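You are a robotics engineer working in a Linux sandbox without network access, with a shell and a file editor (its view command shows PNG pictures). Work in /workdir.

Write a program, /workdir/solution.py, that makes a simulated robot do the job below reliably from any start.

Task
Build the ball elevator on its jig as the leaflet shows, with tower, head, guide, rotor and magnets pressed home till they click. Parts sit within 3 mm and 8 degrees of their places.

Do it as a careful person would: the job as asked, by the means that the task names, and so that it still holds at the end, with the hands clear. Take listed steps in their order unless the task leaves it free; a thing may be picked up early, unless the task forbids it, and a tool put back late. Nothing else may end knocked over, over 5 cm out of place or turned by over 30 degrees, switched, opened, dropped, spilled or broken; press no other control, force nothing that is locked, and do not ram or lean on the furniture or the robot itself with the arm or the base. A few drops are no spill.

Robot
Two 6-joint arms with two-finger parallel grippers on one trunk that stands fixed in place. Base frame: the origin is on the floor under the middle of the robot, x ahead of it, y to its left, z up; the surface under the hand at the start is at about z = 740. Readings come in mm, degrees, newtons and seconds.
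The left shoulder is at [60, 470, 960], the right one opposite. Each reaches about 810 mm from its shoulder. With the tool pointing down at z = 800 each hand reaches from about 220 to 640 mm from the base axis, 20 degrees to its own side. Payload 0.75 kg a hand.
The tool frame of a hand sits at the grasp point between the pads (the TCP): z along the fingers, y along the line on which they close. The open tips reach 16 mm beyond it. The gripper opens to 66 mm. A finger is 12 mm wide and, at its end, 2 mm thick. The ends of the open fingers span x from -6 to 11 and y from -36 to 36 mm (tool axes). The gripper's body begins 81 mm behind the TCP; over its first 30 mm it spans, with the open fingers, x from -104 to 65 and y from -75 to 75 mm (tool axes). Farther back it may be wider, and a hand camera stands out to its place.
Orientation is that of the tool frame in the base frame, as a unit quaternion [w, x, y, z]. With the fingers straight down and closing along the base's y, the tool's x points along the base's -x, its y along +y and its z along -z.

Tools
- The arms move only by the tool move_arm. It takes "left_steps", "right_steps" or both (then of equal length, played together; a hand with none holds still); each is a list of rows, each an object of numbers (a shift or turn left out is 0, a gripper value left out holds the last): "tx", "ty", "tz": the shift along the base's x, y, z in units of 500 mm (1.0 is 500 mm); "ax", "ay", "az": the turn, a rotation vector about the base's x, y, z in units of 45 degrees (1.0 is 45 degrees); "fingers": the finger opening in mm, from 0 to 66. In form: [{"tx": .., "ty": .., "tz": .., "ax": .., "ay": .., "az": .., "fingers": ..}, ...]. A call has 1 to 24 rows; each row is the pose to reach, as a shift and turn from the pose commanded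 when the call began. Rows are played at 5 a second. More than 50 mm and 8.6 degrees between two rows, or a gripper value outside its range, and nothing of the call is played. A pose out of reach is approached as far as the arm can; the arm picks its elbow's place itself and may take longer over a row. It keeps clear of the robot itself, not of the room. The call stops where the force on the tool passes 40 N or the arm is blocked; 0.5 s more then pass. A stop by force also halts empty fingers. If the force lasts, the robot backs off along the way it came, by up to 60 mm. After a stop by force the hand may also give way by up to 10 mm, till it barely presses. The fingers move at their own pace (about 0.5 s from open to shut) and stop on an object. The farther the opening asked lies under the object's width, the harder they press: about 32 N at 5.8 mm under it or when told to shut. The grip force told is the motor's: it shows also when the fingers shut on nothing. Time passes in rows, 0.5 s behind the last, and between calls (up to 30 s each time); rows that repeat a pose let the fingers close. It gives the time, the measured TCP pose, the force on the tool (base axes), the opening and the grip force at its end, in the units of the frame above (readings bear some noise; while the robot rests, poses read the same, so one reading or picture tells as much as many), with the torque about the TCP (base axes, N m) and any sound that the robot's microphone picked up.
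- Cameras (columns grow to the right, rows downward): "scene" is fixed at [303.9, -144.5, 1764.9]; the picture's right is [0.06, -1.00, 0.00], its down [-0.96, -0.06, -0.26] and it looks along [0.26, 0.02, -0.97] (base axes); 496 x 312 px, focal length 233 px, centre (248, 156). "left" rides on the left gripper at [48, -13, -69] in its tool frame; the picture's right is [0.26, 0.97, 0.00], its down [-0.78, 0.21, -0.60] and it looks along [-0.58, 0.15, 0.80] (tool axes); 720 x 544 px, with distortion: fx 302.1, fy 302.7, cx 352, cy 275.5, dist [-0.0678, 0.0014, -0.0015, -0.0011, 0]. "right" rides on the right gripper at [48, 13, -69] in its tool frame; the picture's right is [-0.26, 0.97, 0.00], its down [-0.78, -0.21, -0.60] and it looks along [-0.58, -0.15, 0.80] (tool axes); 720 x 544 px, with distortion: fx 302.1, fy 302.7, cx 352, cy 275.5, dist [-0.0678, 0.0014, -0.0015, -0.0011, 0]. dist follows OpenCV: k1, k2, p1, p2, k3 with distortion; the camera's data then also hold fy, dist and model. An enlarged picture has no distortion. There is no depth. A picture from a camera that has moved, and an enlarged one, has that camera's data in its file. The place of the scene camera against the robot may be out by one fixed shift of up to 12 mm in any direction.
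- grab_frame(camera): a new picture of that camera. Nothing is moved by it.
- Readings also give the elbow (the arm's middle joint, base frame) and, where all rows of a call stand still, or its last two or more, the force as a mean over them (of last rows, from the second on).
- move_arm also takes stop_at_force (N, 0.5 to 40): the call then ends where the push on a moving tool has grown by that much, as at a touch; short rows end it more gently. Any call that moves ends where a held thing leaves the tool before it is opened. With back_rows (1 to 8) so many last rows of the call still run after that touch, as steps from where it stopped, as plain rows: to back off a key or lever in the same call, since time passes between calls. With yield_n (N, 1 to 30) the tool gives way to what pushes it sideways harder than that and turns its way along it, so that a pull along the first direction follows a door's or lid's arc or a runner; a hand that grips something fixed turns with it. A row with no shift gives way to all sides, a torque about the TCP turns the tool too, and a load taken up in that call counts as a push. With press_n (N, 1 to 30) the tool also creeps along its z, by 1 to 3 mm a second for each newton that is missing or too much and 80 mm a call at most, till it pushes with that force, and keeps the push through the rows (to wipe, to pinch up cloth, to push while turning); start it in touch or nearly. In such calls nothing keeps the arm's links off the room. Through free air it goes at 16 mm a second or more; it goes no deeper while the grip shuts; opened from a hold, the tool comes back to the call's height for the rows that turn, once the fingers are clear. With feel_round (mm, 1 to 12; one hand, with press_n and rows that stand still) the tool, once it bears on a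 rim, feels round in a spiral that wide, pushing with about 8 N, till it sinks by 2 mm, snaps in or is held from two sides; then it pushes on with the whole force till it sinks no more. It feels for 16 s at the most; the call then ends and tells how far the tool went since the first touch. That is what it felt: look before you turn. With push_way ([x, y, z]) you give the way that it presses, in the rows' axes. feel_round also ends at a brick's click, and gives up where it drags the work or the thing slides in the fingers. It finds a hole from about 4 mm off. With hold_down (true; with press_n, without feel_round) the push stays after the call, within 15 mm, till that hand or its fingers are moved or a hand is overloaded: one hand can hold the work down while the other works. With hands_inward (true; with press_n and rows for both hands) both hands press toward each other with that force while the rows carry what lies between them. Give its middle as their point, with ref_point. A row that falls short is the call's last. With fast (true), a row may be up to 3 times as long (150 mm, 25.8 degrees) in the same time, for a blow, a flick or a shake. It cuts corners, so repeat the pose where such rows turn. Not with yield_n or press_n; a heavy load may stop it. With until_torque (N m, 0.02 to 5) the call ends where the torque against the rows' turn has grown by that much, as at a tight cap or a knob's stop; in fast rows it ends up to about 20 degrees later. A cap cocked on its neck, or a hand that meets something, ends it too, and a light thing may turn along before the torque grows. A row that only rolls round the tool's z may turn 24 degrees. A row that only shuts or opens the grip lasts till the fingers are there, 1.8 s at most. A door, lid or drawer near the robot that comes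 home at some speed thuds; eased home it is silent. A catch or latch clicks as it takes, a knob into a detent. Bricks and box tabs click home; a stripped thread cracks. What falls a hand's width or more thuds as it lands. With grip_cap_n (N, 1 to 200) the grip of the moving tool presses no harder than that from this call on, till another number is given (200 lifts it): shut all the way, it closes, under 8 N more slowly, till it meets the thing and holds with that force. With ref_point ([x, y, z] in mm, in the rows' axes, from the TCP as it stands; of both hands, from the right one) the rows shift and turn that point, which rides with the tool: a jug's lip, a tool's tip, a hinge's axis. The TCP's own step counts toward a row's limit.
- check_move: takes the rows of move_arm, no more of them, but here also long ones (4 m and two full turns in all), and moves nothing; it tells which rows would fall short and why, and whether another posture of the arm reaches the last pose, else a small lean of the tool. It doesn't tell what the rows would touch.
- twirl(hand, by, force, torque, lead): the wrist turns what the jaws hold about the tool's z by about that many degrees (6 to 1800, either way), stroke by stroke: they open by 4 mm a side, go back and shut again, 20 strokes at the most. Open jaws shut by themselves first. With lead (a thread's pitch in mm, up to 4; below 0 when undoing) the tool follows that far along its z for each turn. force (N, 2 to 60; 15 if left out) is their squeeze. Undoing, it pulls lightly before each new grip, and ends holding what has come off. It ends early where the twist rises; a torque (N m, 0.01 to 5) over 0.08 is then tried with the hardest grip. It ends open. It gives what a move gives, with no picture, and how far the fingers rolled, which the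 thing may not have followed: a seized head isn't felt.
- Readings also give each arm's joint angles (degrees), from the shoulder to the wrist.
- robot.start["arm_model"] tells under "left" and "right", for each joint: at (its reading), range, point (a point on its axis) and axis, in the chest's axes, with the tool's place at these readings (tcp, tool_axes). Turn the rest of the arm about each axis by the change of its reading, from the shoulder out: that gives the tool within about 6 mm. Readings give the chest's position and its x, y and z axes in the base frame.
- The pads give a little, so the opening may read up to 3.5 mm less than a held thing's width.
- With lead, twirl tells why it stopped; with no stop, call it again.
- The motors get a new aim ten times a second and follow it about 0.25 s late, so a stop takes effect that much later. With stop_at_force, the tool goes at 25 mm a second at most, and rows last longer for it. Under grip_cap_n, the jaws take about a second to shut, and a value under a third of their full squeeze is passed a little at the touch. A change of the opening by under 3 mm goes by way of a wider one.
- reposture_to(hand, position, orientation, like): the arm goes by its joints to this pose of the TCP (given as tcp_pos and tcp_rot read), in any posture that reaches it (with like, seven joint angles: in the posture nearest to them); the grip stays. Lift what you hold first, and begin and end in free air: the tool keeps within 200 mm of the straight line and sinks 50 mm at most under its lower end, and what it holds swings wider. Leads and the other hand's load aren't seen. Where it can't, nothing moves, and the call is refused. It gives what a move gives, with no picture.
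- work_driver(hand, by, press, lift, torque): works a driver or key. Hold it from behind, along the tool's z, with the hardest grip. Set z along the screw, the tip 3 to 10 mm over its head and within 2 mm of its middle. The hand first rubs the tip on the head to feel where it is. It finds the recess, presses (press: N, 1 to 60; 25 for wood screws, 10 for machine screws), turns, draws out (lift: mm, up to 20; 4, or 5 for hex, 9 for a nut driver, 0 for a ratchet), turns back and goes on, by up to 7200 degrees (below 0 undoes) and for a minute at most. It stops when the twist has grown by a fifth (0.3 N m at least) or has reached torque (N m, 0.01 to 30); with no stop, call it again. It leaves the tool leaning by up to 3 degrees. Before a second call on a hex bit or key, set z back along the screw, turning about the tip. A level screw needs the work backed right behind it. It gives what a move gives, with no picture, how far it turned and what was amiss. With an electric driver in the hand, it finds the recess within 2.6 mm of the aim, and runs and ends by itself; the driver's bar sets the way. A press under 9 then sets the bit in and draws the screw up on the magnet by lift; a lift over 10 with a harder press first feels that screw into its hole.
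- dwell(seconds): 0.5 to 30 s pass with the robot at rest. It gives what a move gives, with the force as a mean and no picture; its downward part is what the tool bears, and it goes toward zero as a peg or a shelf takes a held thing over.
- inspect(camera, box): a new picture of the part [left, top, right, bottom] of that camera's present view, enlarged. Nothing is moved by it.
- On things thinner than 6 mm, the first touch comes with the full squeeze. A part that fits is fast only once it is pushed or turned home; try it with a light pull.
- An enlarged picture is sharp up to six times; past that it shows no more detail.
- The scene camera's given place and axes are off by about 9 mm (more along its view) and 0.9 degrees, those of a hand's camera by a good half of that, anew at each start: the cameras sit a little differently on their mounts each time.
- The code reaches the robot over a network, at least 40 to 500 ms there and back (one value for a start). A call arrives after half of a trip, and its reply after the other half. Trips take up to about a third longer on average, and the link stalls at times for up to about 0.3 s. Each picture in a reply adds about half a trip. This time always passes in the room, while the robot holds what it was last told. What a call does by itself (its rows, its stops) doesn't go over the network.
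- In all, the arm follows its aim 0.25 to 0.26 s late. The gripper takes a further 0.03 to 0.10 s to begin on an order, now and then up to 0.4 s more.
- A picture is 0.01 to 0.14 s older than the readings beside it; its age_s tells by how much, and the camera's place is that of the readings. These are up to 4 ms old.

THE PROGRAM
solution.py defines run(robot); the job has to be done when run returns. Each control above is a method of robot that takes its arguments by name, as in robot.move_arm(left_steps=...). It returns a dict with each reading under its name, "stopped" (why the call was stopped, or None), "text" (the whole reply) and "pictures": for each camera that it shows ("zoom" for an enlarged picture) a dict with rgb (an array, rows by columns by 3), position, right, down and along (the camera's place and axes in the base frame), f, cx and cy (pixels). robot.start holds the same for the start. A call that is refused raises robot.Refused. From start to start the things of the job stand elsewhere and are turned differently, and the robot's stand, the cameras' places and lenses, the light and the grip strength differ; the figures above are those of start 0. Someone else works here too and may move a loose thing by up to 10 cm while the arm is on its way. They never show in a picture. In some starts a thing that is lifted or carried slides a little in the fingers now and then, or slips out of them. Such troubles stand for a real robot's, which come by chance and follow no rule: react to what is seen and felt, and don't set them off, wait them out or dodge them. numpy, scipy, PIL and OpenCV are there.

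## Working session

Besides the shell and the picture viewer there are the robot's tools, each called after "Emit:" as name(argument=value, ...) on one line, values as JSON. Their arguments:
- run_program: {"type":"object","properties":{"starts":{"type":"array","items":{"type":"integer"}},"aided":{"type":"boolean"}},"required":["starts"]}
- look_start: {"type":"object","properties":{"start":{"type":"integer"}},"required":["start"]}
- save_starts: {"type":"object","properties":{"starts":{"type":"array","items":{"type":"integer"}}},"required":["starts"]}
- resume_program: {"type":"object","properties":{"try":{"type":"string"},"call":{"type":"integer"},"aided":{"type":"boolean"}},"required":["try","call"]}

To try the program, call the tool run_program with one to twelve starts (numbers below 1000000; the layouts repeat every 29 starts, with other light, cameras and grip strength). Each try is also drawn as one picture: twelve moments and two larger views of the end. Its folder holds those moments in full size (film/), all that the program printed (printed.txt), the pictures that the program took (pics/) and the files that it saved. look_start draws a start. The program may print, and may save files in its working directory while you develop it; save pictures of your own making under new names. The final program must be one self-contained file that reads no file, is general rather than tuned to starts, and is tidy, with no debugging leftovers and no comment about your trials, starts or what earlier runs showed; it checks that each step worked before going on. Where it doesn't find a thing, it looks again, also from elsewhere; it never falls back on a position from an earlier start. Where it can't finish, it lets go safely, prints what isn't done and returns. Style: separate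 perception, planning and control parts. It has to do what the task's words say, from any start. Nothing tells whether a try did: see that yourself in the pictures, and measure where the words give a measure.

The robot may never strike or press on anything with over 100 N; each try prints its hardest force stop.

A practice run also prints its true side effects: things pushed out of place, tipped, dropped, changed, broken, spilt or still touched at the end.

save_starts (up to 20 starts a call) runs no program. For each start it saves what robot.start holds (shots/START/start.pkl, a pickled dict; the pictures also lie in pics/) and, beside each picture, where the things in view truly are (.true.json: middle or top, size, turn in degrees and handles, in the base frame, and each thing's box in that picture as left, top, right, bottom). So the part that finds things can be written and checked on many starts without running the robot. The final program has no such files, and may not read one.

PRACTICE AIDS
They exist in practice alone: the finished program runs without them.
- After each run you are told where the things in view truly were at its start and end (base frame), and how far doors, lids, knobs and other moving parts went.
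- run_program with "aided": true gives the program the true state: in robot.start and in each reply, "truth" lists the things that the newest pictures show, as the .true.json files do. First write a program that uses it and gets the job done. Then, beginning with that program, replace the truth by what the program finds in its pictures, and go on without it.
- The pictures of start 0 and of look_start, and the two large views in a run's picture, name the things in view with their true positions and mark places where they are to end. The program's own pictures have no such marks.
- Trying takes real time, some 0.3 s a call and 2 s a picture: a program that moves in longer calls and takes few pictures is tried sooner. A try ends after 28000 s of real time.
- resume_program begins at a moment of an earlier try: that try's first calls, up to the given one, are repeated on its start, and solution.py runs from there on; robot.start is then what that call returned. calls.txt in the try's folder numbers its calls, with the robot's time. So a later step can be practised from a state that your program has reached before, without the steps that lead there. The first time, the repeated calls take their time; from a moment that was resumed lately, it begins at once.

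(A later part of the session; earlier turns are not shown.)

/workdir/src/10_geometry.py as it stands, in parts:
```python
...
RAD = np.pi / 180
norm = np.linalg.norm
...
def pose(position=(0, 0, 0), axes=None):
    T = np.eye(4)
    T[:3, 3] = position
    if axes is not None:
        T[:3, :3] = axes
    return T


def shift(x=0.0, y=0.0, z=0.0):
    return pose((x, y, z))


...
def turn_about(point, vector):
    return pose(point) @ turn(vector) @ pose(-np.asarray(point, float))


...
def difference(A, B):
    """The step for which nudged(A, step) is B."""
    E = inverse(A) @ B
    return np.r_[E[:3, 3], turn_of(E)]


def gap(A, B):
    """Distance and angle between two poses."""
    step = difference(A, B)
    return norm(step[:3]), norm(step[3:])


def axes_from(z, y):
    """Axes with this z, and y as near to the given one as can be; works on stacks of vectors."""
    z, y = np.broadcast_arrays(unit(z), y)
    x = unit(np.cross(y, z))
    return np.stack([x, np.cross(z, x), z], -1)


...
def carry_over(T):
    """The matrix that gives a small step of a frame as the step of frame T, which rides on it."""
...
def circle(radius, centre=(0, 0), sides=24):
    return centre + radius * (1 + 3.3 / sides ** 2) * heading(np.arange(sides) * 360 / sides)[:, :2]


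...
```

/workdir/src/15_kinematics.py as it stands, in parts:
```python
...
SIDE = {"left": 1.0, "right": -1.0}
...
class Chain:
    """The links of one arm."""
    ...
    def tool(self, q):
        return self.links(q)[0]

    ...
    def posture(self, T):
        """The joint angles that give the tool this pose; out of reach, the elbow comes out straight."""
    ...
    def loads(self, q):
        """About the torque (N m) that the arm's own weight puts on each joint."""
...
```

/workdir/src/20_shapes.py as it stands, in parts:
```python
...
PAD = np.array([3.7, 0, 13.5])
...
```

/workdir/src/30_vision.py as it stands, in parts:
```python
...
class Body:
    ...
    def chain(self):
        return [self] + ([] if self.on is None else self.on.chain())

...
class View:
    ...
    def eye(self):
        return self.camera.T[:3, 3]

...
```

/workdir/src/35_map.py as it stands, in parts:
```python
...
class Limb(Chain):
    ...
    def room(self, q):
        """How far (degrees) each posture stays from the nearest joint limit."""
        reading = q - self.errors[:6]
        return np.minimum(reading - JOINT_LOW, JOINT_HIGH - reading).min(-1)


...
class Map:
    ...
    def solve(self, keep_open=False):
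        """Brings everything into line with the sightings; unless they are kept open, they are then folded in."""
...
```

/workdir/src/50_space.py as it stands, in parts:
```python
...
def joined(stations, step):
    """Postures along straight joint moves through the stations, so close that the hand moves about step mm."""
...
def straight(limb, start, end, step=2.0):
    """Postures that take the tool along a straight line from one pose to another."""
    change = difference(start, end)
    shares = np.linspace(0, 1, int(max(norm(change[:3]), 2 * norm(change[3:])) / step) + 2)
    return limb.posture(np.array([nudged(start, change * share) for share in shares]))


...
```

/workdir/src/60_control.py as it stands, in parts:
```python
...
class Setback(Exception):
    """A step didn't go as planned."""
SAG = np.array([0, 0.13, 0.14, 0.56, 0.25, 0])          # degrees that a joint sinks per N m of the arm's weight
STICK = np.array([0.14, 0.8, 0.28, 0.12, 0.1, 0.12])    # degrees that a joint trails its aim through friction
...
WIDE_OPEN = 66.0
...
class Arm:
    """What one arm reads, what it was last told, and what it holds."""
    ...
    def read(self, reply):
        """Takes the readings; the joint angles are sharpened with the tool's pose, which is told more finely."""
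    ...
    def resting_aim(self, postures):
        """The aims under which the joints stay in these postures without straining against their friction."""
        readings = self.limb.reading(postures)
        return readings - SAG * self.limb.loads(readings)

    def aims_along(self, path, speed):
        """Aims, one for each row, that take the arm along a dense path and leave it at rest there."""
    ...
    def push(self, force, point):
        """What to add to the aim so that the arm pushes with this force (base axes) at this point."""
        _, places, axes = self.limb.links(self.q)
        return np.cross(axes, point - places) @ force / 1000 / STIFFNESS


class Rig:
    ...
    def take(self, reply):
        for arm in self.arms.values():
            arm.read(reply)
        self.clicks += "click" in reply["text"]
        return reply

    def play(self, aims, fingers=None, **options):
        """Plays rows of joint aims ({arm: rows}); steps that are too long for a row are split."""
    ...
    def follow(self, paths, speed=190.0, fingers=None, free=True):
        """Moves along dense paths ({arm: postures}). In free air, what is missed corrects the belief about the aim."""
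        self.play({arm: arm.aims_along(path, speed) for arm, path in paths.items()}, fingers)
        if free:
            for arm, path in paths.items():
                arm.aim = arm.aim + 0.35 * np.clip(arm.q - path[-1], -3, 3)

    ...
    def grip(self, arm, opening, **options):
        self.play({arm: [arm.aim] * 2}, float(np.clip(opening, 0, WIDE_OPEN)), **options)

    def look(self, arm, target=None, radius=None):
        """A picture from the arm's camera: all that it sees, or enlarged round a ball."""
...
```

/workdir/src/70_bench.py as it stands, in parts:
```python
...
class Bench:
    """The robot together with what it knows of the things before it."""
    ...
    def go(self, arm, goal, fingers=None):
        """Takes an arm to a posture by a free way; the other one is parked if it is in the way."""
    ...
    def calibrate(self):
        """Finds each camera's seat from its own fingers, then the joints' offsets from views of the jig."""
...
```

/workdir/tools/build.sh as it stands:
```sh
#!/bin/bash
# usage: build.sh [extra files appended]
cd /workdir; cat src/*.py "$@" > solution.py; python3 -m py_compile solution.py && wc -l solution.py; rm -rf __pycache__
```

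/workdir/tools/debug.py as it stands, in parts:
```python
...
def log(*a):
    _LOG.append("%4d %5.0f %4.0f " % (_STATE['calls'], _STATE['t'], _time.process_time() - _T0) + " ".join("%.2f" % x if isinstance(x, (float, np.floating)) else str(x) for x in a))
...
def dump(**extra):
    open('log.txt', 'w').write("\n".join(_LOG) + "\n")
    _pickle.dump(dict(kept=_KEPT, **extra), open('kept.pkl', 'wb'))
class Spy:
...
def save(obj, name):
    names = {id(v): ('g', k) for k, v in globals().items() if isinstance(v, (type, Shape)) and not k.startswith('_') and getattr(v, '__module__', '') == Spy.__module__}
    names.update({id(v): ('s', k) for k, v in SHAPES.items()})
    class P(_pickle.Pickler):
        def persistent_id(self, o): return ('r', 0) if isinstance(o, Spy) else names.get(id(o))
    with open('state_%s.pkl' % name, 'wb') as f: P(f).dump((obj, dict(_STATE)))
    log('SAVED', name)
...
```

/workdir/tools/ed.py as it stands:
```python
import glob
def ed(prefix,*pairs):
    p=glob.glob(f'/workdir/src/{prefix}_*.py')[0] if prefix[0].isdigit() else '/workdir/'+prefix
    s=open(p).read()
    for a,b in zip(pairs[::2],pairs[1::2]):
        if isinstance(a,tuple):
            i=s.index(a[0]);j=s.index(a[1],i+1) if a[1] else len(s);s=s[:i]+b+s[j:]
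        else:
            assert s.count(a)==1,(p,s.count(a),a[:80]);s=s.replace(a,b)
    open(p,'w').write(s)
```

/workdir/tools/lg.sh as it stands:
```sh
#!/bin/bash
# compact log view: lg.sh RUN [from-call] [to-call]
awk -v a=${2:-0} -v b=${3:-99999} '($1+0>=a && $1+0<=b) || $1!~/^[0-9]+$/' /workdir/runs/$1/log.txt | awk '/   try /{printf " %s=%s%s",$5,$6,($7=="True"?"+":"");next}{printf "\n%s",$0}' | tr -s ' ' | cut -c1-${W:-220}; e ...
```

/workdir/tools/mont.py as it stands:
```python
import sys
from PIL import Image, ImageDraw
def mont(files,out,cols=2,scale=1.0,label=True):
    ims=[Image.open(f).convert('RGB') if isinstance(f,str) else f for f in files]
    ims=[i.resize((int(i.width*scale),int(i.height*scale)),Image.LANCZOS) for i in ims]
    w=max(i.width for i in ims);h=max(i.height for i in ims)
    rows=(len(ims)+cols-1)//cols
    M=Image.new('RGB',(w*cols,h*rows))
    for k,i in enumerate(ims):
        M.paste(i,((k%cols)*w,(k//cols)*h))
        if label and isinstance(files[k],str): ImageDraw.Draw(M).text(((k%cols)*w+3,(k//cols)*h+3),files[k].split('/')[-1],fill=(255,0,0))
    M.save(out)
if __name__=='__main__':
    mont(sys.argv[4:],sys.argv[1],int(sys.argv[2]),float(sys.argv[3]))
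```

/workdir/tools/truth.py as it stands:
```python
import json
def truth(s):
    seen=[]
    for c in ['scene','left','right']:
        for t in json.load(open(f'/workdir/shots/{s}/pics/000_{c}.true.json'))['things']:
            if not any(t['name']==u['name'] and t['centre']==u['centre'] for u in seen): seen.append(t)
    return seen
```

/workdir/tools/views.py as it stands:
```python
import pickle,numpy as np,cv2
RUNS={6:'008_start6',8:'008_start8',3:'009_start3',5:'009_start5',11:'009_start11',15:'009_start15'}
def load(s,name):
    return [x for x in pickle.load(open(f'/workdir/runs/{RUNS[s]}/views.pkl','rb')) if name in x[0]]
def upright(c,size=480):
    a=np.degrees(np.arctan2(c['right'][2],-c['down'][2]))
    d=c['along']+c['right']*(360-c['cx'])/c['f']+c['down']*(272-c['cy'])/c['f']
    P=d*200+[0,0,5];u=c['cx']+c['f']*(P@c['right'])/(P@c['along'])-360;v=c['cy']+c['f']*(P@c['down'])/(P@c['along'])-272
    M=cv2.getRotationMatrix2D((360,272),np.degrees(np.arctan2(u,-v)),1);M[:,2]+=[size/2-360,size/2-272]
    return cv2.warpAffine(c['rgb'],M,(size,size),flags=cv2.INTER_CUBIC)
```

View /workdir/tmp/a.png

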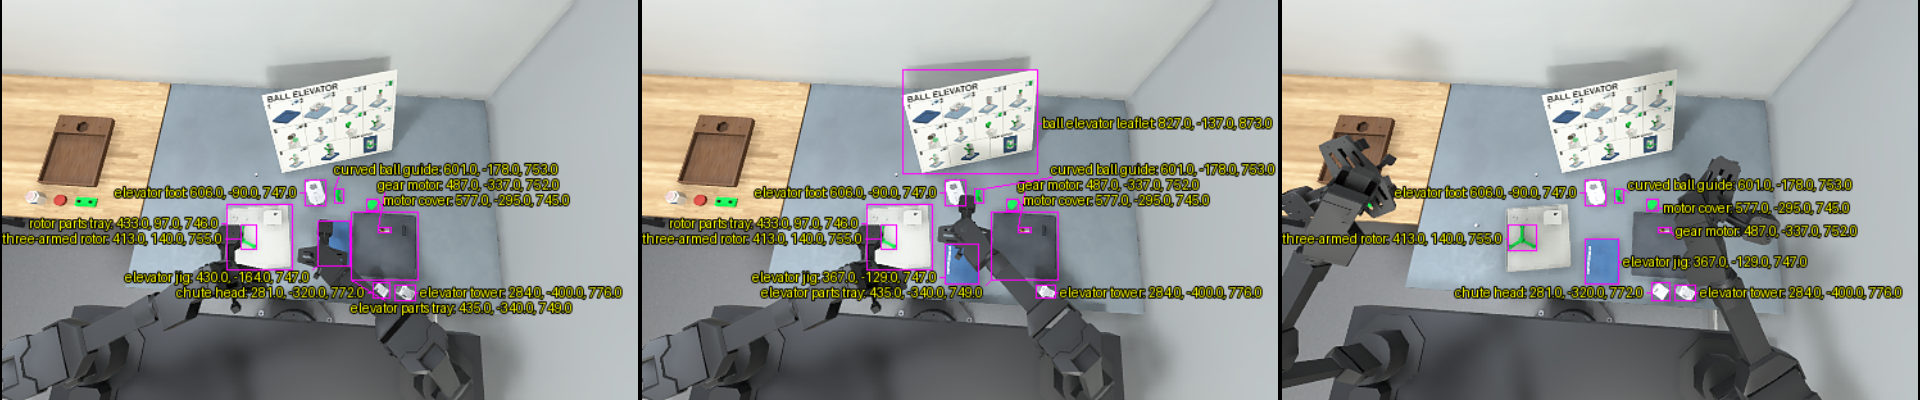

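```bash
cd /workdir
cat > tmp/e.py <<'E'
import sys;sys.path.insert(0,'tools')
from ed import ed
ed('60',
'STICK = np.array([0.14, 0.8, 0.28, 0.12, 0.1, 0.12])    # degrees that a joint trails its aim through friction\n',
'''STICK = np.array([0.14, 0.35, 0.2, 0.06, 0.08, 0.1])    # degrees that a joint trails its aim through friction
DRAG = np.array([0, 0.085, 0.04, 0.05, 0.03, 0])        # and how many more per N m
''',
'''        self.held, self.in_hand = None, None
''','''        self.stick, self.doubt = STICK.copy(), np.multiply.outer((STICK + 0.05) ** 2, np.diag([1, 0.3]))
        self.held, self.in_hand = None, None
''',
('        J = self.chain.rates(angles)\n','        self.opening = '),
'''        J = self.chain.rates(angles)
        weighted = J.T * np.repeat([1, 0.2], 3)
        self.reading = angles + np.linalg.solve(weighted @ J + 5 * np.eye(6), weighted @ difference(self.chain.tool(angles), told))
''',
('    def aims_along(','    def push('),
'''    def rows_along(self, path, speed):
        """Postures along a dense path, one for each row, and the way (-1 to 1) that each joint last turned."""
        tools = self.limb.tool(path)
        turns = Rotation.from_matrix(tools[1:, :3, :3] @ np.swapaxes(tools[:-1, :3, :3], 1, 2)).magnitude() / RAD
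        shifts, steps = norm(np.diff(tools[:, :3, 3], axis=0), axis=1), np.diff(path, axis=0)
        progress = np.r_[0, np.cumsum(np.max([shifts / speed * 5, turns / 6.5, np.abs(steps).max(1) / 11], 0) + 1e-9)]
        paces = np.cumsum(np.r_[0.5, np.ones(int(progress[-1])), 0.5, 0])
        rows = np.array([np.interp(paces / paces[-1] * progress[-1], progress, joint) for joint in path.T]).T
        ways = [np.zeros(6)]
        for step in np.diff(np.vstack([path[0], rows]), axis=0):
            ways.append(np.clip(ways[-1] + step / 0.05, -1, 1))
        return rows, np.array(ways[1:])

    def moving_aim(self, postures, ways):
        """The aims under which the joints, turning these ways, just get to these postures."""
        return self.resting_aim(postures) + ways * (self.stick + DRAG * np.abs(self.limb.loads(postures)))

    def learn(self, start, goal, way):
        """Shares out what a move through free air missed between each joint's aim and its friction."""
        miss, span = np.clip(self.q - goal, -3, 3), norm(goal - start)
        miss *= np.where(np.abs(self.q - start) < 0.3 * np.abs(goal - start), 1.5, 1)
        self.doubt += np.diag([0.02 ** 2 + min(0.01 * span, 0.4) ** 2, 0.005 ** 2 + min(0.002 * span, 0.03) ** 2])
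        rates = np.stack([np.ones(6), -way], 1) * ((np.abs(way) > 0.9) | (np.abs(miss) > 0.3))[:, None]
        spread = np.einsum("jab,jb->ja", self.doubt, rates)
        gain = spread / ((spread * rates).sum(1) + JITTER ** 2)[:, None]
        self.doubt -= gain[:, :, None] * spread[:, None]
        self.aim, self.stick = self.aim + gain[:, 0] * miss, np.clip(self.stick + gain[:, 1] * miss, -STICK, 3 * STICK)

    def trimmed(self, tool, weights):
        """The posture that best mends the tool's weighted miss; joints that would do more harm than good stay."""
        J, miss = weights @ self.limb.rates(self.q), weights @ difference(self.tool, tool)
        trials = []
        for used in itertools.product((0, 1), repeat=6):
            step = np.linalg.solve((J * used).T @ (J * used) + 1e-3 * np.eye(6), (J * used).T @ miss)
            trials.append((np.sum((J @ step - miss) ** 2) + np.sum((J * JITTER * used) ** 2), step))
        return self.q + min(trials[1:], key=first)[1]

''',
'WIDE_OPEN = 66.0','JITTER = np.array([0.04, 0.13, 0.09, 0.08, 0.09, 0.09])  # degrees by which a joint misses by chance\nWIDE_OPEN = 66.0',
('    def follow(','    def grip('),
'''    def follow(self, arm, path, speed=190.0, fingers=None, free=True):
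        """Moves along a dense path of postures and leaves the joints at rest."""
        rows, ways = arm.rows_along(path, speed)
        self.play(arm, np.vstack([arm.moving_aim(rows, ways), arm.resting_aim(rows[-1])]), fingers)
        if free:
            arm.learn(path[0], path[-1], ways[-1])

    def slide(self, arm, tool, speed=60.0, free=True):
        """Takes the tool to a pose along a straight line."""
        path = straight(arm.limb, arm.tool, tool)
        if np.abs(np.diff(path, axis=0)).max() > 15 or arm.limb.room(path).min() < -8:
            raise Setback("the %s arm can't go straight there" % arm.hand)
        self.follow(arm, path, speed, free=free)

    def settle(self, arm, tool, tolerances, frame, tries=8):
        """Corrects the pose till a frame that rides on the tool is within these six tolerances; tells if it is."""
        weights = carry_over(frame) / np.reshape(tolerances, (6, 1))
        for _ in range(tries):
            if norm(weights @ difference(arm.tool, tool)) < 1:
                return True
            self.follow(arm, joined([arm.q, arm.trimmed(tool, weights)], 5), 60)
            log("      trim", carry_over(frame) @ difference(arm.tool, tool))
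        return False

''',
'self.play({arm: [arm.aim] * 2}, float(np.clip(opening, 0, WIDE_OPEN)), **options)','self.play(arm, [arm.aim] * 2, float(np.clip(opening, 0, WIDE_OPEN)), **options)',
('    def play(','    @staticmethod\n    def steps'),
'''    def play(self, arm, aims, fingers=None, **options):
        """Plays rows of joint aims; steps that are too long for a row are split."""
        aims = np.vstack([arm.aim, aims])
        tools = arm.chain.tool(aims)
        parts = [int(max(np.divide(gap(a, b), (47, 8.2)))) + 1 for a, b in zip(tools, tools[1:])]
        times = np.concatenate([k + np.arange(1, n + 1) / n for k, n in enumerate(parts)])
        for chunk in np.array_split(times, (len(times) + 23) // 24):
            rows = np.array([np.interp(chunk, np.arange(len(aims)), joint) for joint in aims.T]).T
            reply = self.take(self.robot.move_arm(**{arm.hand + "_steps": self.steps(arm, rows, fingers)}, **options))
            arm.aim = rows[-1]
            if reply["stopped"]:
                arm.aim = arm.reading - 0.8 * SAG * arm.limb.loads(arm.reading)
                arm.doubt[:, 0, 0] += 1
                raise Setback(reply["stopped"])

''')
ed('70','self.rig.follow({arm: joined(stations, 10)}, fingers=fingers)','self.rig.follow(arm, joined(stations, 10), fingers=fingers)')
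E
python3 tmp/e.py; cat > exp/c4.py <<'E'
def run(robot):
    robot = Spy(robot); b = Bench(robot); rig = b.rig
    try:
        b.calibrate(); b.margin = 30
        arm = b.rig.arms['right']; rng = np.random.default_rng(0)
        T = pose(b.jig.centre + Z * 90, axes_from(-Z, Y)); b.go(arm, arm.limb.posture(T))
        for i in range(14):
            G = pose(rng.normal(0, 2, 3) + Z * 25 * (i % 6 == 5)) @ T
            rig.slide(arm, G); log('step', difference(arm.tool, G), arm.stick)
            rig.settle(arm, G, (.45, .45, .45, 1, 1, 1), pose(PAD))
        # weigh the jig: pinch its side wall
        J = b.jig.T
        c = [J @ pose((0, s * 42.2, 11.6), axes_from(-Z, Y * f)) @ pose(-PAD) for s in (1, -1) for f in (1, -1)]
        G = max(c, key=lambda T: arm.limb.room(arm.limb.posture(T)))
        b.go(arm, arm.limb.posture(shift(z=60) @ G), fingers=42)
        rig.slide(arm, shift(z=10) @ G); rig.slide(arm, G); rig.settle(arm, G, (1, 1, .5, 1, 1, 1), pose(PAD))
        rig.grip(arm, 0); log('grip', arm.opening, arm.force)
        for z in (3, 6, 10, 15, 25, 10, 0):
            rig.slide(arm, shift(z=z) @ G, free=False); log('lift', z, arm.tool[:3, 3] - G[:3, 3], arm.opening, arm.force)
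            if z == 25: v = rig.look(arm); log([t for t in robot.truth if 'jig' in t['name']])
        for a in range(10, 70, 10):
            H = turn_about(b.jig.centre, Z * -a) @ G
            rig.slide(arm, H, free=False); log('turn', a, difference(arm.tool, H), arm.opening, arm.force)
        rig.grip(arm, 42); rig.slide(arm, shift(z=80) @ arm.tool)
    except Exception: log(_tb.format_exc())
    finally: dump()
E
tools/build.sh tools/debug.py exp/c4.py
```

```text
1941 solution.py
```

Emit:
run_program(starts=[14], aided=true)

```text
start 14: the program ran to its end; ended at 277 s after 154 calls; force stops 0; side effects: none; picture: runs/019_start14/film.png
truly, at the start (base frame, mm): elevator jig middle [454.0, -145.0, 747.0], turned 9.0 degrees; elevator foot middle [370.0, -506.0, 747.0], turned 139.0 degrees; motor cover middle [638.0, -401.0, 745.0], turned -30.0 degrees; gear motor middle [487.0, -337.0, 752.0], turned -30.0 degrees; elevator tower middle [571.0, -165.0, 776.0], turned 83.0 degrees; chute head middle [613.0, 144.0, 772.0], turned -62.0 degrees; curved ball guide middle [423.0, 108.0, 753.0], turned 156.0 degrees; three-armed rotor middle [381.0, 220.0, 755.0], turned 118.0 degrees; rod magnet middle [583.0, 270.0, 747.0], turned -37.0 degrees; rod magnet middle [363.0, -58.0, 747.0], turned -8.0 degrees; rod magnet middle [332.0, -68.0, 747.0], turned -82.0 degrees; elevator parts tray middle [435.0, -340.0, 749.0], turned -90.0 degrees; rotor parts tray middle [408.0, 179.0, 746.0], turned -75.0 degrees
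truly, at the end (base frame, mm): elevator jig middle [451.0, -145.0, 747.0], turned 8.0 degrees; elevator foot middle [370.0, -506.0, 747.0], turned 139.0 degrees; motor cover middle [638.0, -401.0, 745.0], turned -30.0 degrees; gear motor middle [487.0, -337.0, 752.0], turned -30.0 degrees; elevator tower middle [571.0, -165.0, 776.0], turned 83.0 degrees; chute head middle [613.0, 144.0, 772.0], turned -62.0 degrees; curved ball guide middle [423.0, 108.0, 753.0], turned 156.0 degrees; three-armed rotor middle [381.0, 220.0, 755.0], turned 118.0 degrees; rod magnet middle [363.0, -58.0, 747.0], turned -8.0 degrees; rod magnet middle [332.0, -68.0, 747.0], turned -82.0 degrees; elevator parts tray middle [435.0, -340.0, 749.0], turned -90.0 degrees; ball elevator leaflet middle [777.0, -97.0, 873.0], turned -96.0 degrees; rotor parts tray middle [408.0, 179.0, 746.0], turned -75.0 degrees
```

```bash
cd /workdir && tools/lg.sh 019_start14 | cut -c1-260
```

```text
 6 8 0 mount left [ -2.71 -5.71 -19.03 -0.29 -0.43 -0.01 0. 0. 0. ] 0.98
 30 67 2 mount right [-4.52 3.44 -9.91 -0.2 0.56 0.35 0.33 0.39 -0.05] 0.98
 30 67 2 no jig
 32 70 2 no jig
 34 76 3 no jig
 45 104 3 step [ 0.19 -2.51 -0.73 0.07 0.01 -0.16] [0.25 0.56 0.23 0.1 0.01 0.3 ]
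 46 106 3 trim [ 3.14 -2.73 4.72 -0.32 0.38 -0.02]
 47 108 3 trim [-0.42 -0.62 0.51 -0.63 -0.14 -0.12]
 48 109 3 trim [ 0.11 -0.51 0.61 -0.76 0.02 -0.1 ]
 49 111 3 trim [ 0.01 -0.7 0.62 -0.75 0.02 -0.18]
 50 112 3 trim [ 0.32 0.32 1.33 -1.11 0.03 -0.06]
 51 114 3 trim [-0.17 0.1 -0.35 -1.03 0.08 -0.12]
 52 115 3 trim [ 0.21 -0.47 -0.3 -0.9 0.15 -0.14]
 53 117 3 trim [-0.61 -1.3 0.79 -0.73 -0.07 0.06]
 54 118 3 step [-1.67 0.92 -3.68 -0.26 -0.43 0.19] [ 0.25 0.65 0.29 0.12 -0.02 0.28]
 55 120 3 trim [ 1.51 -1.7 1.17 0.09 0.04 -0.3 ]
 56 122 3 trim [-0.78 -0.33 -0.54 -0.29 -0.31 0.11]
 57 123 3 trim [ 0.13 -0.07 -0.52 -0.39 -0.14 0.18]
 58 125 3 trim [ 1.06 -1.32 1.2 -0.21 0.07 0.11]
 59 126 3 trim [ 0.59 -1.04 0.53 -0.29 0. -0.06]
 60 128 3 trim [ 0.06 -0.71 0.75 -0.4 -0.13 -0.05]
 61 129 4 trim [-0.19 -0.44 -0.05 -0.64 0.02 -0.12]
 62 131 4 trim [-0.04 -0.19 -0.06 -0.77 0.12 -0.01]
 63 132 4 step [ 0.04 0.15 -3.66 -0.34 -0.24 0.06] [0.25 0.57 0.22 0.17 0.04 0.28]
 64 134 4 trim [ 0.11 0.88 -1.96 -0.62 -0.29 0.04]
 65 136 4 trim [ 1.25 -0.18 0.85 -0.48 -0.25 -0.02]
 66 137 4 trim [-0.62 0.83 -0.12 -0.69 -0.65 0.25]
 67 139 4 trim [-0.35 0.57 -0.03 -0.64 -0.59 0.05]
 68 140 4 trim [ 0.54 -0.02 0.85 -0.51 -0.42 -0.05]
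 69 142 4 trim [ 0.28 -0.29 0.89 -0.46 -0.51 0.01]
 70 143 4 trim [-0.88 0.41 -1.15 -0.55 -0.58 -0.04]
 71 145 4 trim [ 1.39 -1.46 2.13 -0.28 -0.27 0.25]
 72 146 4 step [-1.25 -1.31 -2.92 -0.16 -0.29 0.04] [0.22 0.64 0.22 0.18 0.14 0.25]
 73 148 4 trim [ 1.37 -1.08 0.86 -0.47 0.07 -0.28]
 74 150 4 trim [-2.01 1.47 -1.62 -0.94 -0.62 -0.02]
 75 151 4 trim [ 1.25 -1.36 1.41 -0.4 0.01 -0.02]
 76 153 4 trim [-0.25 -0.17 0.43 -0.57 -0.3 -0.07]
 77 154 4 trim [ 0.11 0.77 0.42 -0.76 -0.29 -0.05]
 78 156 4 trim [-0.12 0.61 0.42 -0.75 -0.29 -0.03]
 79 157 4 trim [-0.03 0.62 0.42 -0.74 -0.27 -0.03]
 80 159 4 trim [-0.2 -0.87 -0.27 -0.35 -0.24 0.18]
 81 160 4 step [ 0.17 0.31 -0.21 0.22 0.01 -0.16] [0.23 0.63 0.15 0.16 0.14 0.26]
 82 162 4 step [ 0.07 0.65 0.97 0.1 0.05 -0.08] [0.21 0.62 0.16 0.17 0.15 0.25]
 83 164 4 trim [ 0.03 0.47 -0.32 0.18 0.14 -0.06]
 84 165 4 trim [ 0.03 0.37 -0.23 0.19 0.15 -0.06]
 85 167 4 step [-0.86 -0.38 -1.55 -0.08 -0.33 0. ] [0.2 0.58 0.15 0.18 0.16 0.27]
 86 169 4 trim [ 0.44 -0.55 1.57 -0.24 -0.23 0.08]
 87 170 4 trim [-0.74 0.41 -0.34 -0.34 -0.35 0.08]
 88 172 4 trim [ 0.48 -0.86 1.25 -0.16 -0.14 0.1 ]
 89 173 4 trim [-0.07 -0.03 -1.07 -0.23 -0.1 -0.37]
 90 175 4 trim [ 0.12 -0.67 0.27 -0.12 -0.11 0.4 ]
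 91 176 4 trim [ 0.45 -0.46 0.35 -0.25 0.03 -0.19]
 92 178 4 trim [-0.53 0.08 0.61 -0.48 -0.23 0.05]
 93 180 4 trim [-0.68 -0.02 0.7 -0.4 -0.26 -0. ]
 94 181 4 step [-0.57 -0.47 0.63 0.17 0.12 0.13] [0.21 0.56 0.1 0.17 0.15 0.2 ]
 95 183 4 trim [-0.16 -0.22 0.89 0.04 0.24 -0.27]
 96 184 4 trim [-0.61 -0.55 -0.7 0.21 0.29 0.31]
 97 186 4 trim [-0.19 -0.08 -0.22 0.11 0.32 -0.07]
 98 187 4 step [ 0.09 0.42 -1.02 -0.23 -0.22 -0.12] [0.22 0.52 0.07 0.18 0.12 0.16]
 99 189 4 trim [-0.38 0.36 -0.71 -0.19 -0.33 -0.07]
 100 190 4 trim [ 0.57 -0.43 0.15 0.02 -0.2 -0.13]
 101 192 4 trim [ 0.53 -0.49 0.27 0.01 -0.22 -0.13]
 102 194 4 trim [ 0.35 -0.32 0.35 -0.02 -0.25 -0.13]
 103 195 4 trim [-0.39 0.37 -0.7 -0.11 -0.4 0.25]
 104 197 4 trim [-0.19 0.03 -0.48 0.03 -0.35 0. ]
 105 198 4 trim [-0. -0.06 -0.28 0.06 -0.32 0.09]
 106 200 4 step [-0.54 -0.26 0.1 0.03 -0.07 0.07] [0.22 0.52 0.09 0.18 0.15 0.18]
 107 201 4 trim [-0.43 0.37 0.47 -0.15 -0.01 -0.14]
 108 203 4 trim [ 0.31 -0.56 0.35 0.1 0.17 0.02]
 109 204 4 trim [-1.07 0.57 -1.09 -0.04 -0.01 0.02]
 110 206 4 trim [ 0.85 -1.18 0.64 0.26 0.35 0.03]
 111 207 4 trim [-0.52 0.84 0.83 -0.23 -0.08 0.04]
 112 209 4 trim [-0.16 0.31 0.63 -0.11 0.05 0.06]
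 113 210 4 trim [-0.16 0.1 0.81 -0.09 0.06 -0.24]
 114 212 4 trim [-0.13 -0.22 0.89 0.03 0.07 0.21]
 115 214 4 step [ 0.64 -0.47 -1.65 0. -0.09 -0.13] [0.22 0.49 0.09 0.18 0.19 0.14]
 116 215 4 trim [-0.54 -0.1 -0.76 -0.2 -0.36 -0.1 ]
 117 217 4 trim [ 0.15 -0.59 1.24 -0.2 -0.36 -0.1 ]
 118 218 4 trim [ 0.47 -0.81 1.32 -0.13 -0.28 -0.11]
 119 220 4 trim [ 0.97 -0.29 1.31 -0.21 -0.2 -0.09]
 120 221 4 trim [ 0.59 -0.12 -0.39 -0.16 -0.16 -0.09]
 121 223 4 trim [-1.23 -0.09 -0.84 -0.13 -0.56 0.3 ]
 122 224 4 trim [-0.72 -0.33 -1.4 -0.05 -0.33 0.35]
 123 226 4 trim [-0.96 1.86 -1.68 -0.53 -0.31 -0.2 ]
 124 228 4 step [-0.37 0.19 -2.03 -0.08 -0.18 -0.07] [0.21 0.5 0.21 0.16 0.22 0.18]
 125 230 4 trim [-0.13 -0.16 -0.68 -0.04 -0.14 -0.06]
 126 231 4 trim [-0.07 -0.28 -0.4 -0.03 -0.13 0.25]
 127 233 4 trim [-0.23 -0.33 0.42 -0.09 -0.21 0.16]
 128 234 4 trim [ 0.28 0.54 0.42 -0.35 -0.08 -0.34]
 129 236 4 trim [ 0.21 0.29 0.9 -0.26 -0.12 0.02]
 130 237 4 trim [ 0.57 -0.05 2.08 -0.22 -0.07 0.02]
 131 239 4 trim [ 0.45 -0.12 1.07 -0.18 -0.03 0.03]
 132 240 4 trim [-0.4 0.5 -0.12 -0.27 -0.14 0.04]
 133 242 4 step [-0.36 -0.97 0.35 -0.03 0. 0.12] [0.19 0.5 0.26 0.17 0.24 0.16]
 134 244 4 trim [ 0.35 -1.25 0.27 0.1 0.17 0.2 ]
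 135 246 4 trim [-0.03 0.22 0.51 -0.27 0.03 -0.05]
 136 247 4 trim [ 0.43 -0.13 0.57 -0.16 0.16 -0.14]
 137 249 4 trim [ 0.24 -0.13 0.47 -0.17 0.13 -0.04]
 138 250 4 trim [ 0.19 -0.04 0.77 -0.14 0.05 -0.11]
 139 252 4 trim [-1.15 1.24 -0.89 -0.28 -0.11 -0.12]
 140 253 4 trim [ 2.2 -1.93 1.83 0.36 0.59 -0.12]
 141 255 4 trim [-0.38 0.46 -0.52 -0.07 0.08 -0.13]
 142 256 4 step [-0.42 0.82 -0.01 0.02 -0.09 -0.02] [0.18 0.51 0.23 0.17 0.23 0.18]
 143 258 4 trim [ 0.1 0.29 0.19 0.12 0.03 -0.02]
 147 265 4 trim [0.8 0.12 0.45 0.16 0.03 0.11]
 148 267 4 trim [-0.05 0.32 -0.12 0.11 -0.09 0.13]
 149 268 4 grip 25.40 [-2.07 -1.5 -0.51]
 150 270 4 lift 3 [-0.31 0.06 0.25] 25.40 [ 3.9 2.5 -0.8]
 151 271 4 lift 6 [-0.98 -0.75 0.38] 25.40 [ 3.7 3.2 -0.3]
 152 273 4 lift 10 [-1.57 -0.74 0.86] 25.40 [ 8. 5. -3.4]
 153 275 4 lift 15 [-2.69 -1.27 3.47] 25.40 [ -1.2 -1. -10.2]
 154 276 4 >> right joints allow a turn about the tool's z of: [150.0, -200.0] | stopped in row 5 (right hand): the held thing left the tool; the commanded pose is now the measured one
 154 276 4 Traceback (most recent call last):
 File "solution.py", line 1934, in run
 rig.slide(arm, shift(z=z) @ G, free=False); log('lift', z, arm.tool[:3, 3] - G[:3, 3], arm.opening, arm.force)
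 ~~~~~~~~~^^^^^^^^^^^^^^^^^^^^^^^^^^^^^^^^^
 File "solution.py", line 1636, in slide
 self.follow(arm, path, speed, free=free)
 ~~~~~~~~~~~^^^^^^^^^^^^^^^^^^^^^^^^^^^^^
 File "solution.py", line 1627, in follow
 self.play(arm, np.vstack([arm.moving_aim(rows, ways), arm.resting_aim(rows[-1])]), fingers)
 ~~~~~~~~~^^^^^^^^^^^^^^^^^^^^^^^^^^^^^^^^^^^^^^^^^^^^^^^^^^^^^^^^^^^^^^^^^^^^^^^^^^^^^^^^^^
 File "solution.py", line 1612, in play
 raise Setback(reply["stopped"])
<run_path>.Setback: stopped in row 5 (right hand): the held thing left the tool; the commanded pose is now the measured one
```

```bash
cd /workdir && export OMP_NUM_THREADS=1; cat > tmp/t.py <<'E'
exec(open('/workdir/tools/dev.py').read())
def rd(r,h):
    a=Arm.__new__(Arm);a.hand=h;a.chain=Chain(h,[60,470*SIDE[h],960]);a.read(r);return a.reading
W=330;im=np.full((W*3,W*5,3),255,np.uint8)
for s in range(3):
    L=pickle.load(open(f'runs/010_start{s}/id.pkl','rb'));h='right'
    Q=np.array([rd(l[2],h) for l in L]);A=np.array([l[1][h] for l in L]);seg=np.cumsum([L[i][0]=='ramp' and L[i-1][0]!='ramp' for i in range(len(L))])
    for j in range(5):
        sc=W/2/[1,4,2,1.5,1.5][j];o=np.array([W*j+W/2,W*s+W/2])
        for g in np.arange(-4,4,.5):
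            if abs(g*sc)<W/2: cv2.line(im,(W*j,int(o[1]+g*sc)),(W*j+W-8,int(o[1]+g*sc)),(220,220,220))
        for i in range(1,len(L)):
            if L[i][0] in('step','ramp') and seg[i]==2:
                m=np.mean([(Q-A)[k,j] for k in range(len(L)) if L[k][0]=='step' and seg[k]==2])
                p=o+sc*np.array([A[i,j]+m-Q[i-1,j],-(Q[i,j]-Q[i-1,j])]);cv2.circle(im,tuple(p.astype(int)),2,(255,0,0) if L[i][0]=='step' else (0,0,255),-1)
Image.fromarray(im).save('tmp/a.png')
E
rm tmp/a.png; python3 tmp/t.py
```

```text
(no output)
```

View /workdir/tmp/a.png

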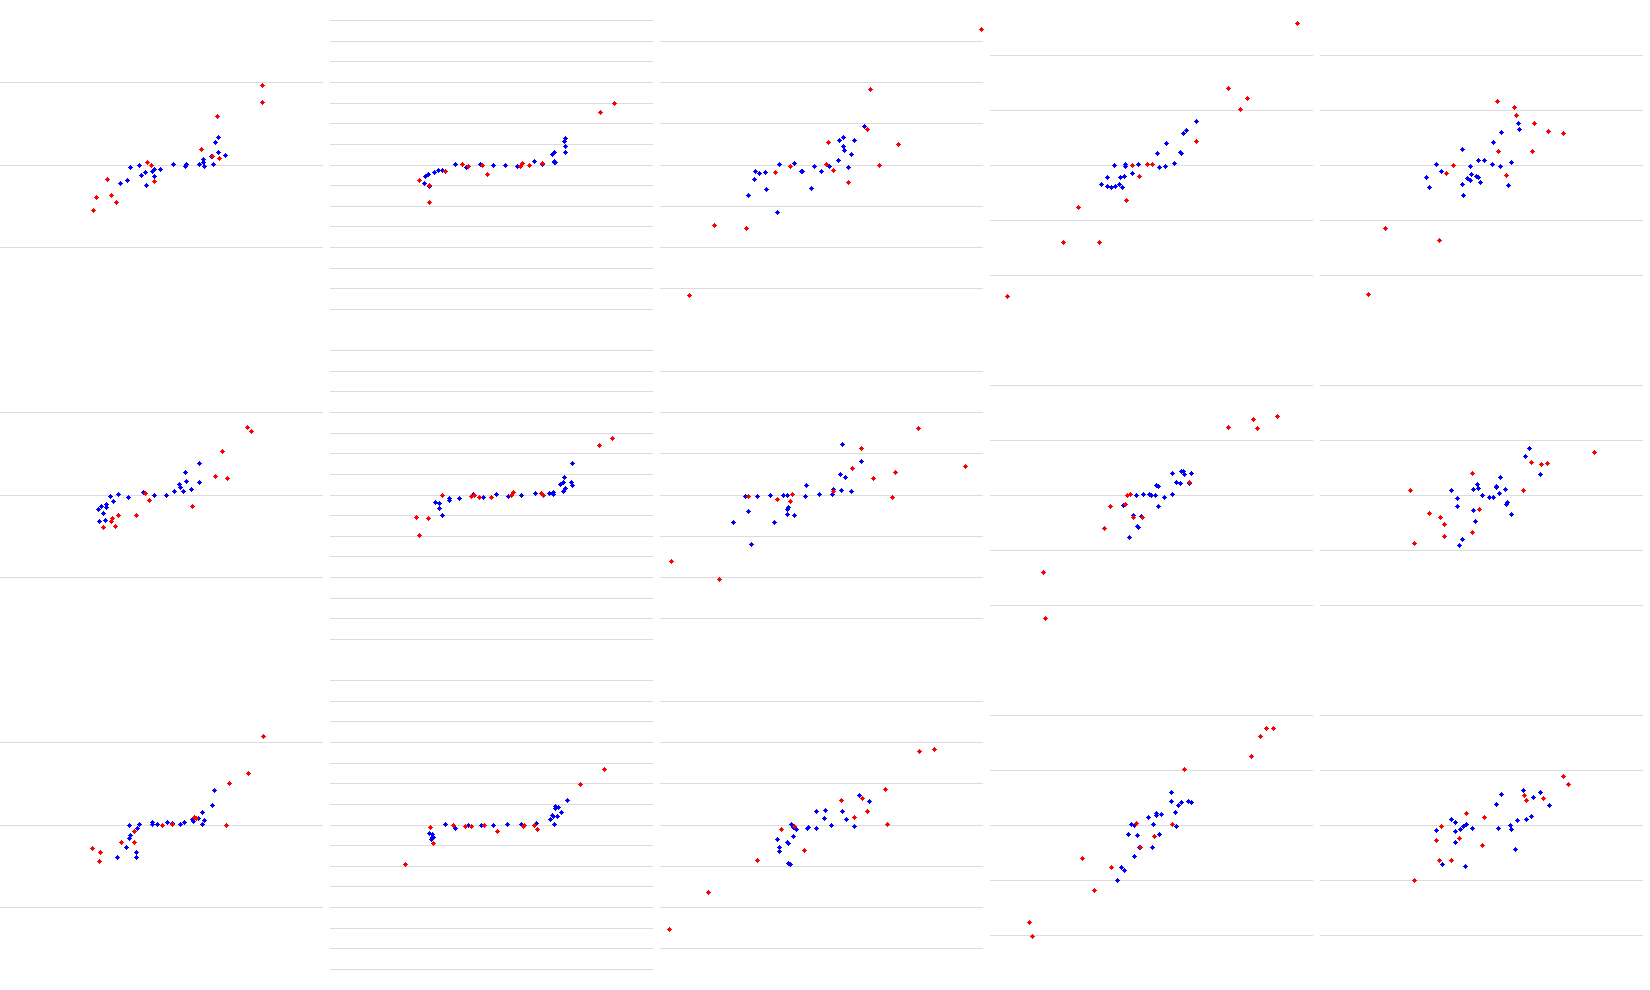

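```bash
cd /workdir && export OMP_NUM_THREADS=1 && sed -n 17,20p exp/e7.py | cut -c1-200; cat > tmp/t.py <<'E'
exec(open('/workdir/tools/dev.py').read())
def rd(r,h):
    a=Arm.__new__(Arm);a.hand=h;a.chain=Chain(h,[60,470*SIDE[h],960]);a.read(r);return a.reading
h='right'
for run,kinds in(('013',('tiny','tinyR','tinyT','tinyP')),('011',('repeat',))):
    L=pickle.load(open(f'runs/{run}_start0/id.pkl','rb'))
    print(set(l[0] for l in L))
    for l in L:
        if l[0] in kinds or l[0].startswith('tiny'): print(l[0],rd(l[2],h)-l[1][h],l[2][h+'_tcp_pos'],l[2][h+'_contact_force'])
E
python3 tmp/t.py
```

```text
        for i in range(0,n,24): play(a+f[i:i+24]*(q-a),'go')
    C=ch['right'];T=pose([367,-129,830],np.diag([-1.,1,-1]));q=C.posture(T);go(q);play([q]*3,'shut',fingers=0);note('dwell',robot.dwell(seconds=25))
    for i in range(12): play([C.posture(shift(z=0.01*(1+i))@T)]*6,'tinyT')
    for i in range(12): play([C.posture(shift(z=0.12)@T@turn(Z*0.01*(1+i)))]*6,'tinyR')
{'dwell', 'j2', 'tinyT', 'press', 'j0', 'drag', 'shut', 'touch', 'up', 'j4', 'j3', 'go', 'tinyR'}
tinyT [ 0.26 -0.72  0.96 -0.71 -0.38  0.7 ] [365.0, -131.3, 831.5] [-1.5, -1.3, 0.2]
tinyT [ 0.27 -0.71  0.96 -0.71 -0.38  0.7 ] [364.9, -131.3, 831.4] [-1.1, -0.8, 1.1]
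tinyT [ 0.27 -0.69  0.96 -0.71 -0.38  0.7 ] [364.9, -131.3, 831.3] [-0.6, -0.7, 0.0]
tinyT [ 0.26 -0.7   0.97 -0.71 -0.38  0.7 ] [364.9, -131.4, 831.3] [-0.8, -0.1, 0.3]
tinyT [ 0.27 -0.69  0.98 -0.71 -0.38  0.7 ] [364.8, -131.4, 831.2] [-0.7, -1.4, 0.3]
tinyT [ 0.27 -0.67  0.98 -0.71 -0.38  0.7 ] [364.8, -131.4, 831.1] [-0.6, -0.7, 1.2]
tinyT [ 0.28 -0.6   0.95 -0.7  -0.39  0.7 ] [364.8, -131.3, 830.7] [0.3, -0.3, 0.7]
tinyT [ 0.28 -0.59  0.95 -0.71 -0.4   0.7 ] [364.8, -131.3, 830.6] [-0.1, -1.1, 0.7]
tinyT [ 0.28 -0.58  0.96 -0.7  -0.4   0.7 ] [364.7, -131.3, 830.5] [-0.9, -0.4, 0.9]
tinyT [ 0.28 -0.57  0.96 -0.7  -0.41  0.7 ] [364.7, -131.3, 830.4] [0.2, -0.6, 0.6]
tinyT [ 0.28 -0.57  0.96 -0.71 -0.4   0.7 ] [364.7, -131.4, 830.4] [-0.2, -0.3, 0.3]
tinyT [ 0.28 -0.56  0.96 -0.7  -0.41  0.7 ] [364.7, -131.4, 830.3] [-0.3, -1.0, 0.1]
tinyR [ 0.28 -0.55  0.97 -0.7  -0.4   0.69] [364.6, -131.4, 830.2] [-0.3, 0.1, 0.7]
tinyR [ 0.28 -0.57  0.99 -0.7  -0.39  0.68] [364.5, -131.5, 830.3] [-0.8, -0.1, 0.9]
tinyR [ 0.29 -0.56  0.99 -0.7  -0.39  0.67] [364.4, -131.5, 830.2] [0.3, 0.1, 1.2]
tinyR [ 0.29 -0.55  0.99 -0.7  -0.39  0.66] [364.4, -131.5, 830.1] [-0.7, -0.1, 1.7]
tinyR [ 0.31 -0.54  0.99 -0.69 -0.4   0.65] [364.3, -131.4, 830.0] [-0.4, 0.4, -0.1]
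tinyR [ 0.3  -0.52  0.96 -0.7  -0.38  0.64] [364.4, -131.4, 830.0] [-1.0, -2.2, 0.7]
tinyR [ 0.31 -0.5   0.96 -0.69 -0.4   0.63] [364.4, -131.3, 829.9] [-1.3, -1.6, 1.0]
tinyR [ 0.3  -0.5   0.95 -0.7  -0.4   0.62] [364.5, -131.3, 829.9] [-1.2, -1.6, 0.4]
tinyR [ 0.3  -0.48  0.94 -0.69 -0.41  0.61] [364.5, -131.2, 829.8] [0.0, -0.8, 0.0]
tinyR [ 0.3  -0.46  0.9  -0.69 -0.38  0.6 ] [364.5, -131.2, 829.8] [-1.5, -2.0, 0.8]
tinyR [ 0.3  -0.47  0.89 -0.69 -0.39  0.59] [364.6, -131.1, 829.9] [-1.6, -0.4, 0.4]
tinyR [ 0.3  -0.47  0.89 -0.69 -0.39  0.58] [364.6, -131.1, 829.9] [-0.5, -0.7, 1.0]
{'dwell', 'down1', 'still1', 'other', 'still8', 'stopf', 'go', 'repeat'}
repeat [ 0.11 -0.7   0.45 -0.29 -0.04  0.01] [466.0, -185.7, 902.0] [2.9, 1.3, 2.4]
repeat [ 0.12 -0.64  0.29 -0.29 -0.14  0.1 ] [466.8, -185.0, 902.2] [1.5, 1.3, 2.5]
repeat [ 0.12 -0.66  0.35 -0.29 -0.16  0.1 ] [466.7, -185.1, 902.1] [1.7, 1.6, 2.8]
repeat [ 0.12 -0.66  0.35 -0.29 -0.06  0.1 ] [466.4, -185.3, 902.1] [1.7, 1.6, 2.5]
repeat [ 0.1  -0.79  0.36 -0.3  -0.04  0.1 ] [466.5, -185.5, 903.2] [2.5, 1.1, 4.4]
repeat [ 0.11 -0.75  0.4  -0.29 -0.02  0.1 ] [466.2, -185.6, 902.7] [1.8, 0.8, 3.1]
repeat [ 0.12 -0.76  0.5  -0.29 -0.12  0.1 ] [466.0, -185.6, 902.2] [1.7, 1.7, 2.7]
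repeat [ 0.12 -0.56 -0.14 -0.29  0.25  0.1 ] [467.4, -184.6, 903.7] [1.7, 1.3, 2.4]
repeat [ 0.11 -0.76  0.32 -0.29 -0.01  0.1 ] [466.5, -185.4, 903.2] [2.0, 1.5, 2.6]
repeat [ 0.11 -0.46 -0.21 -0.3   0.17  0.1 ] [467.9, -184.4, 903.2] [1.6, 1.8, 2.7]
repeat [ 0.11 -0.49  0.19 -0.3  -0.01  0.1 ] [466.8, -185.2, 901.5] [2.4, 2.0, 2.5]
repeat [ 0.12 -0.51  0.42 -0.29 -0.03  0.1 ] [465.9, -185.7, 900.5] [2.6, 2.2, 2.0]
```

```bash
cd /workdir && cat > exp/c5.py <<'E'
def run(robot):
    robot = Spy(robot); b = Bench(robot); rig = b.rig
    try:
        arm = b.rig.arms['right']
        T = pose((454,-145,880), axes_from(-Z, Y)); b.go(arm, arm.limb.posture(T))
        C = arm.chain; A = C.tool(arm.aim)
        for name, zs, kw in (('plain', (4, 0), {}), ('many', (8, 6, 4, 3, 2, 1.5, 1, .7, .4, .2, .1, 0), {}), ('rep', (0, 0, 0, 0, 0, 0), {}), ('fast', (4, 0, 0), dict(fast=True)), ('stopf', (4, 0), dict(stop_at_force=40)), ('yield', (4, 0), dict(yield_n=30))):
            Q = []; P = []
            for i in range(14):
                rig.play(arm, [C.posture(shift(-8, -8, 12) @ A)], **kw)
                rig.play(arm, [C.posture(shift(-z / 1.5, -z / 1.5, z) @ A) for z in zs], **kw); Q.append(arm.reading - arm.aim); P.append(arm.tool[:3, 3])
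            log(name, np.mean(Q, 0), np.std(Q, 0), np.std(P, 0), np.array(Q)[:, 2])
    except Exception: log(_tb.format_exc())
    finally: dump()
E
tools/build.sh tools/debug.py exp/c5.py
```

```text
1929 solution.py
```

Emit:
run_program(starts=[14], aided=true)

```text
start 14: the program ran to its end; ended at 229 s after 169 calls; force stops 0; side effects: none; picture: runs/020_start14/film.png
truly, at the start (base frame, mm): elevator jig middle [454.0, -145.0, 747.0], turned 9.0 degrees; elevator foot middle [370.0, -506.0, 747.0], turned 139.0 degrees; motor cover middle [638.0, -401.0, 745.0], turned -30.0 degrees; gear motor middle [487.0, -337.0, 752.0], turned -30.0 degrees; elevator tower middle [571.0, -165.0, 776.0], turned 83.0 degrees; chute head middle [613.0, 144.0, 772.0], turned -62.0 degrees; curved ball guide middle [423.0, 108.0, 753.0], turned 156.0 degrees; three-armed rotor middle [381.0, 220.0, 755.0], turned 118.0 degrees; rod magnet middle [583.0, 270.0, 747.0], turned -37.0 degrees; rod magnet middle [363.0, -58.0, 747.0], turned -8.0 degrees; rod magnet middle [332.0, -68.0, 747.0], turned -82.0 degrees; elevator parts tray middle [435.0, -340.0, 749.0], turned -90.0 degrees; rotor parts tray middle [408.0, 179.0, 746.0], turned -75.0 degrees
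truly, at the end (base frame, mm): elevator jig middle [454.0, -145.0, 747.0], turned 9.0 degrees; elevator foot middle [370.0, -506.0, 747.0], turned 139.0 degrees; motor cover middle [638.0, -401.0, 745.0], turned -30.0 degrees; gear motor middle [487.0, -337.0, 752.0], turned -30.0 degrees; elevator tower middle [571.0, -165.0, 776.0], turned 83.0 degrees; chute head middle [613.0, 144.0, 772.0], turned -62.0 degrees; curved ball guide middle [423.0, 108.0, 753.0], turned 156.0 degrees; three-armed rotor middle [381.0, 220.0, 755.0], turned 118.0 degrees; rod magnet middle [363.0, -58.0, 747.0], turned -8.0 degrees; rod magnet middle [332.0, -68.0, 747.0], turned -82.0 degrees; elevator parts tray middle [435.0, -340.0, 749.0], turned -90.0 degrees; ball elevator leaflet middle [777.0, -97.0, 873.0], turned -96.0 degrees; rotor parts tray middle [408.0, 179.0, 746.0], turned -75.0 degrees
```

```bash
cd /workdir && W=260 tools/lg.sh 020_start14
```

```text
 29 32 0 plain [-0.39 0.34 0.66 -0.02 0.14 -0.35] [0.13 0.18 0.31 0.02 0.11 0.13] [1.15 1.05 0.79] [0.88 0.48 0.13 0.49 0.39 0.24 0.4 0.87 0.95 1.04 1.06 1.12 0.67 0.55]
 57 89 0 many [-0.37 0.51 0.38 0.06 0.26 -0.34] [0.02 0.09 0.12 0.04 0.07 0.05] [0.42 0.36 0.54] [0.31 0.37 0.18 0.43 0.24 0.44 0.58 0.38 0.23 0.56 0.36 0.53 0.37 0.37]
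 85 129 0 rep [-0.33 0.35 0.6 0.08 0.15 -0.32] [0.03 0.16 0.25 0.01 0.08 0.05] [0.79 0.71 0.96] [0.61 0.87 1.05 0.93 0.39 0.34 0.14 0.63 0.57 0.62 0.34 0.48 0.86 0.64]
 113 161 0 fast [-0.33 0.53 0.46 0.08 0.19 -0.26] [0.05 0.18 0.25 0.01 0.11 0.03] [0.64 0.82 0.55] [0.98 0.72 0.64 0.79 0.45 0.49 0.17 0.25 0.28 0.43 0.58 0.19 0.27 0.14]
 141 200 1 stopf [-0.3 0.47 0.35 0.07 0.32 -0.26] [0.02 0.15 0.25 0.01 0.09 0.03] [0.79 0.66 0.72] [ 0.47 0.32 -0.08 0.27 0.64 0.15 0.73 0.92 0.21 0.17 0.33 0.16 0.39 0.18]
 169 229 1 yield [-0.2 0.6 0.1 0.07 0.41 -0.17] [0.02 0.03 0.07 0.01 0.04 0. ] [0.35 0.21 0.26] [-0.02 0.16 0.05 0.07 0.06 0.13 0.07 0.27 0.15 0.04 0.03 0.09 0.12 0.16]
```

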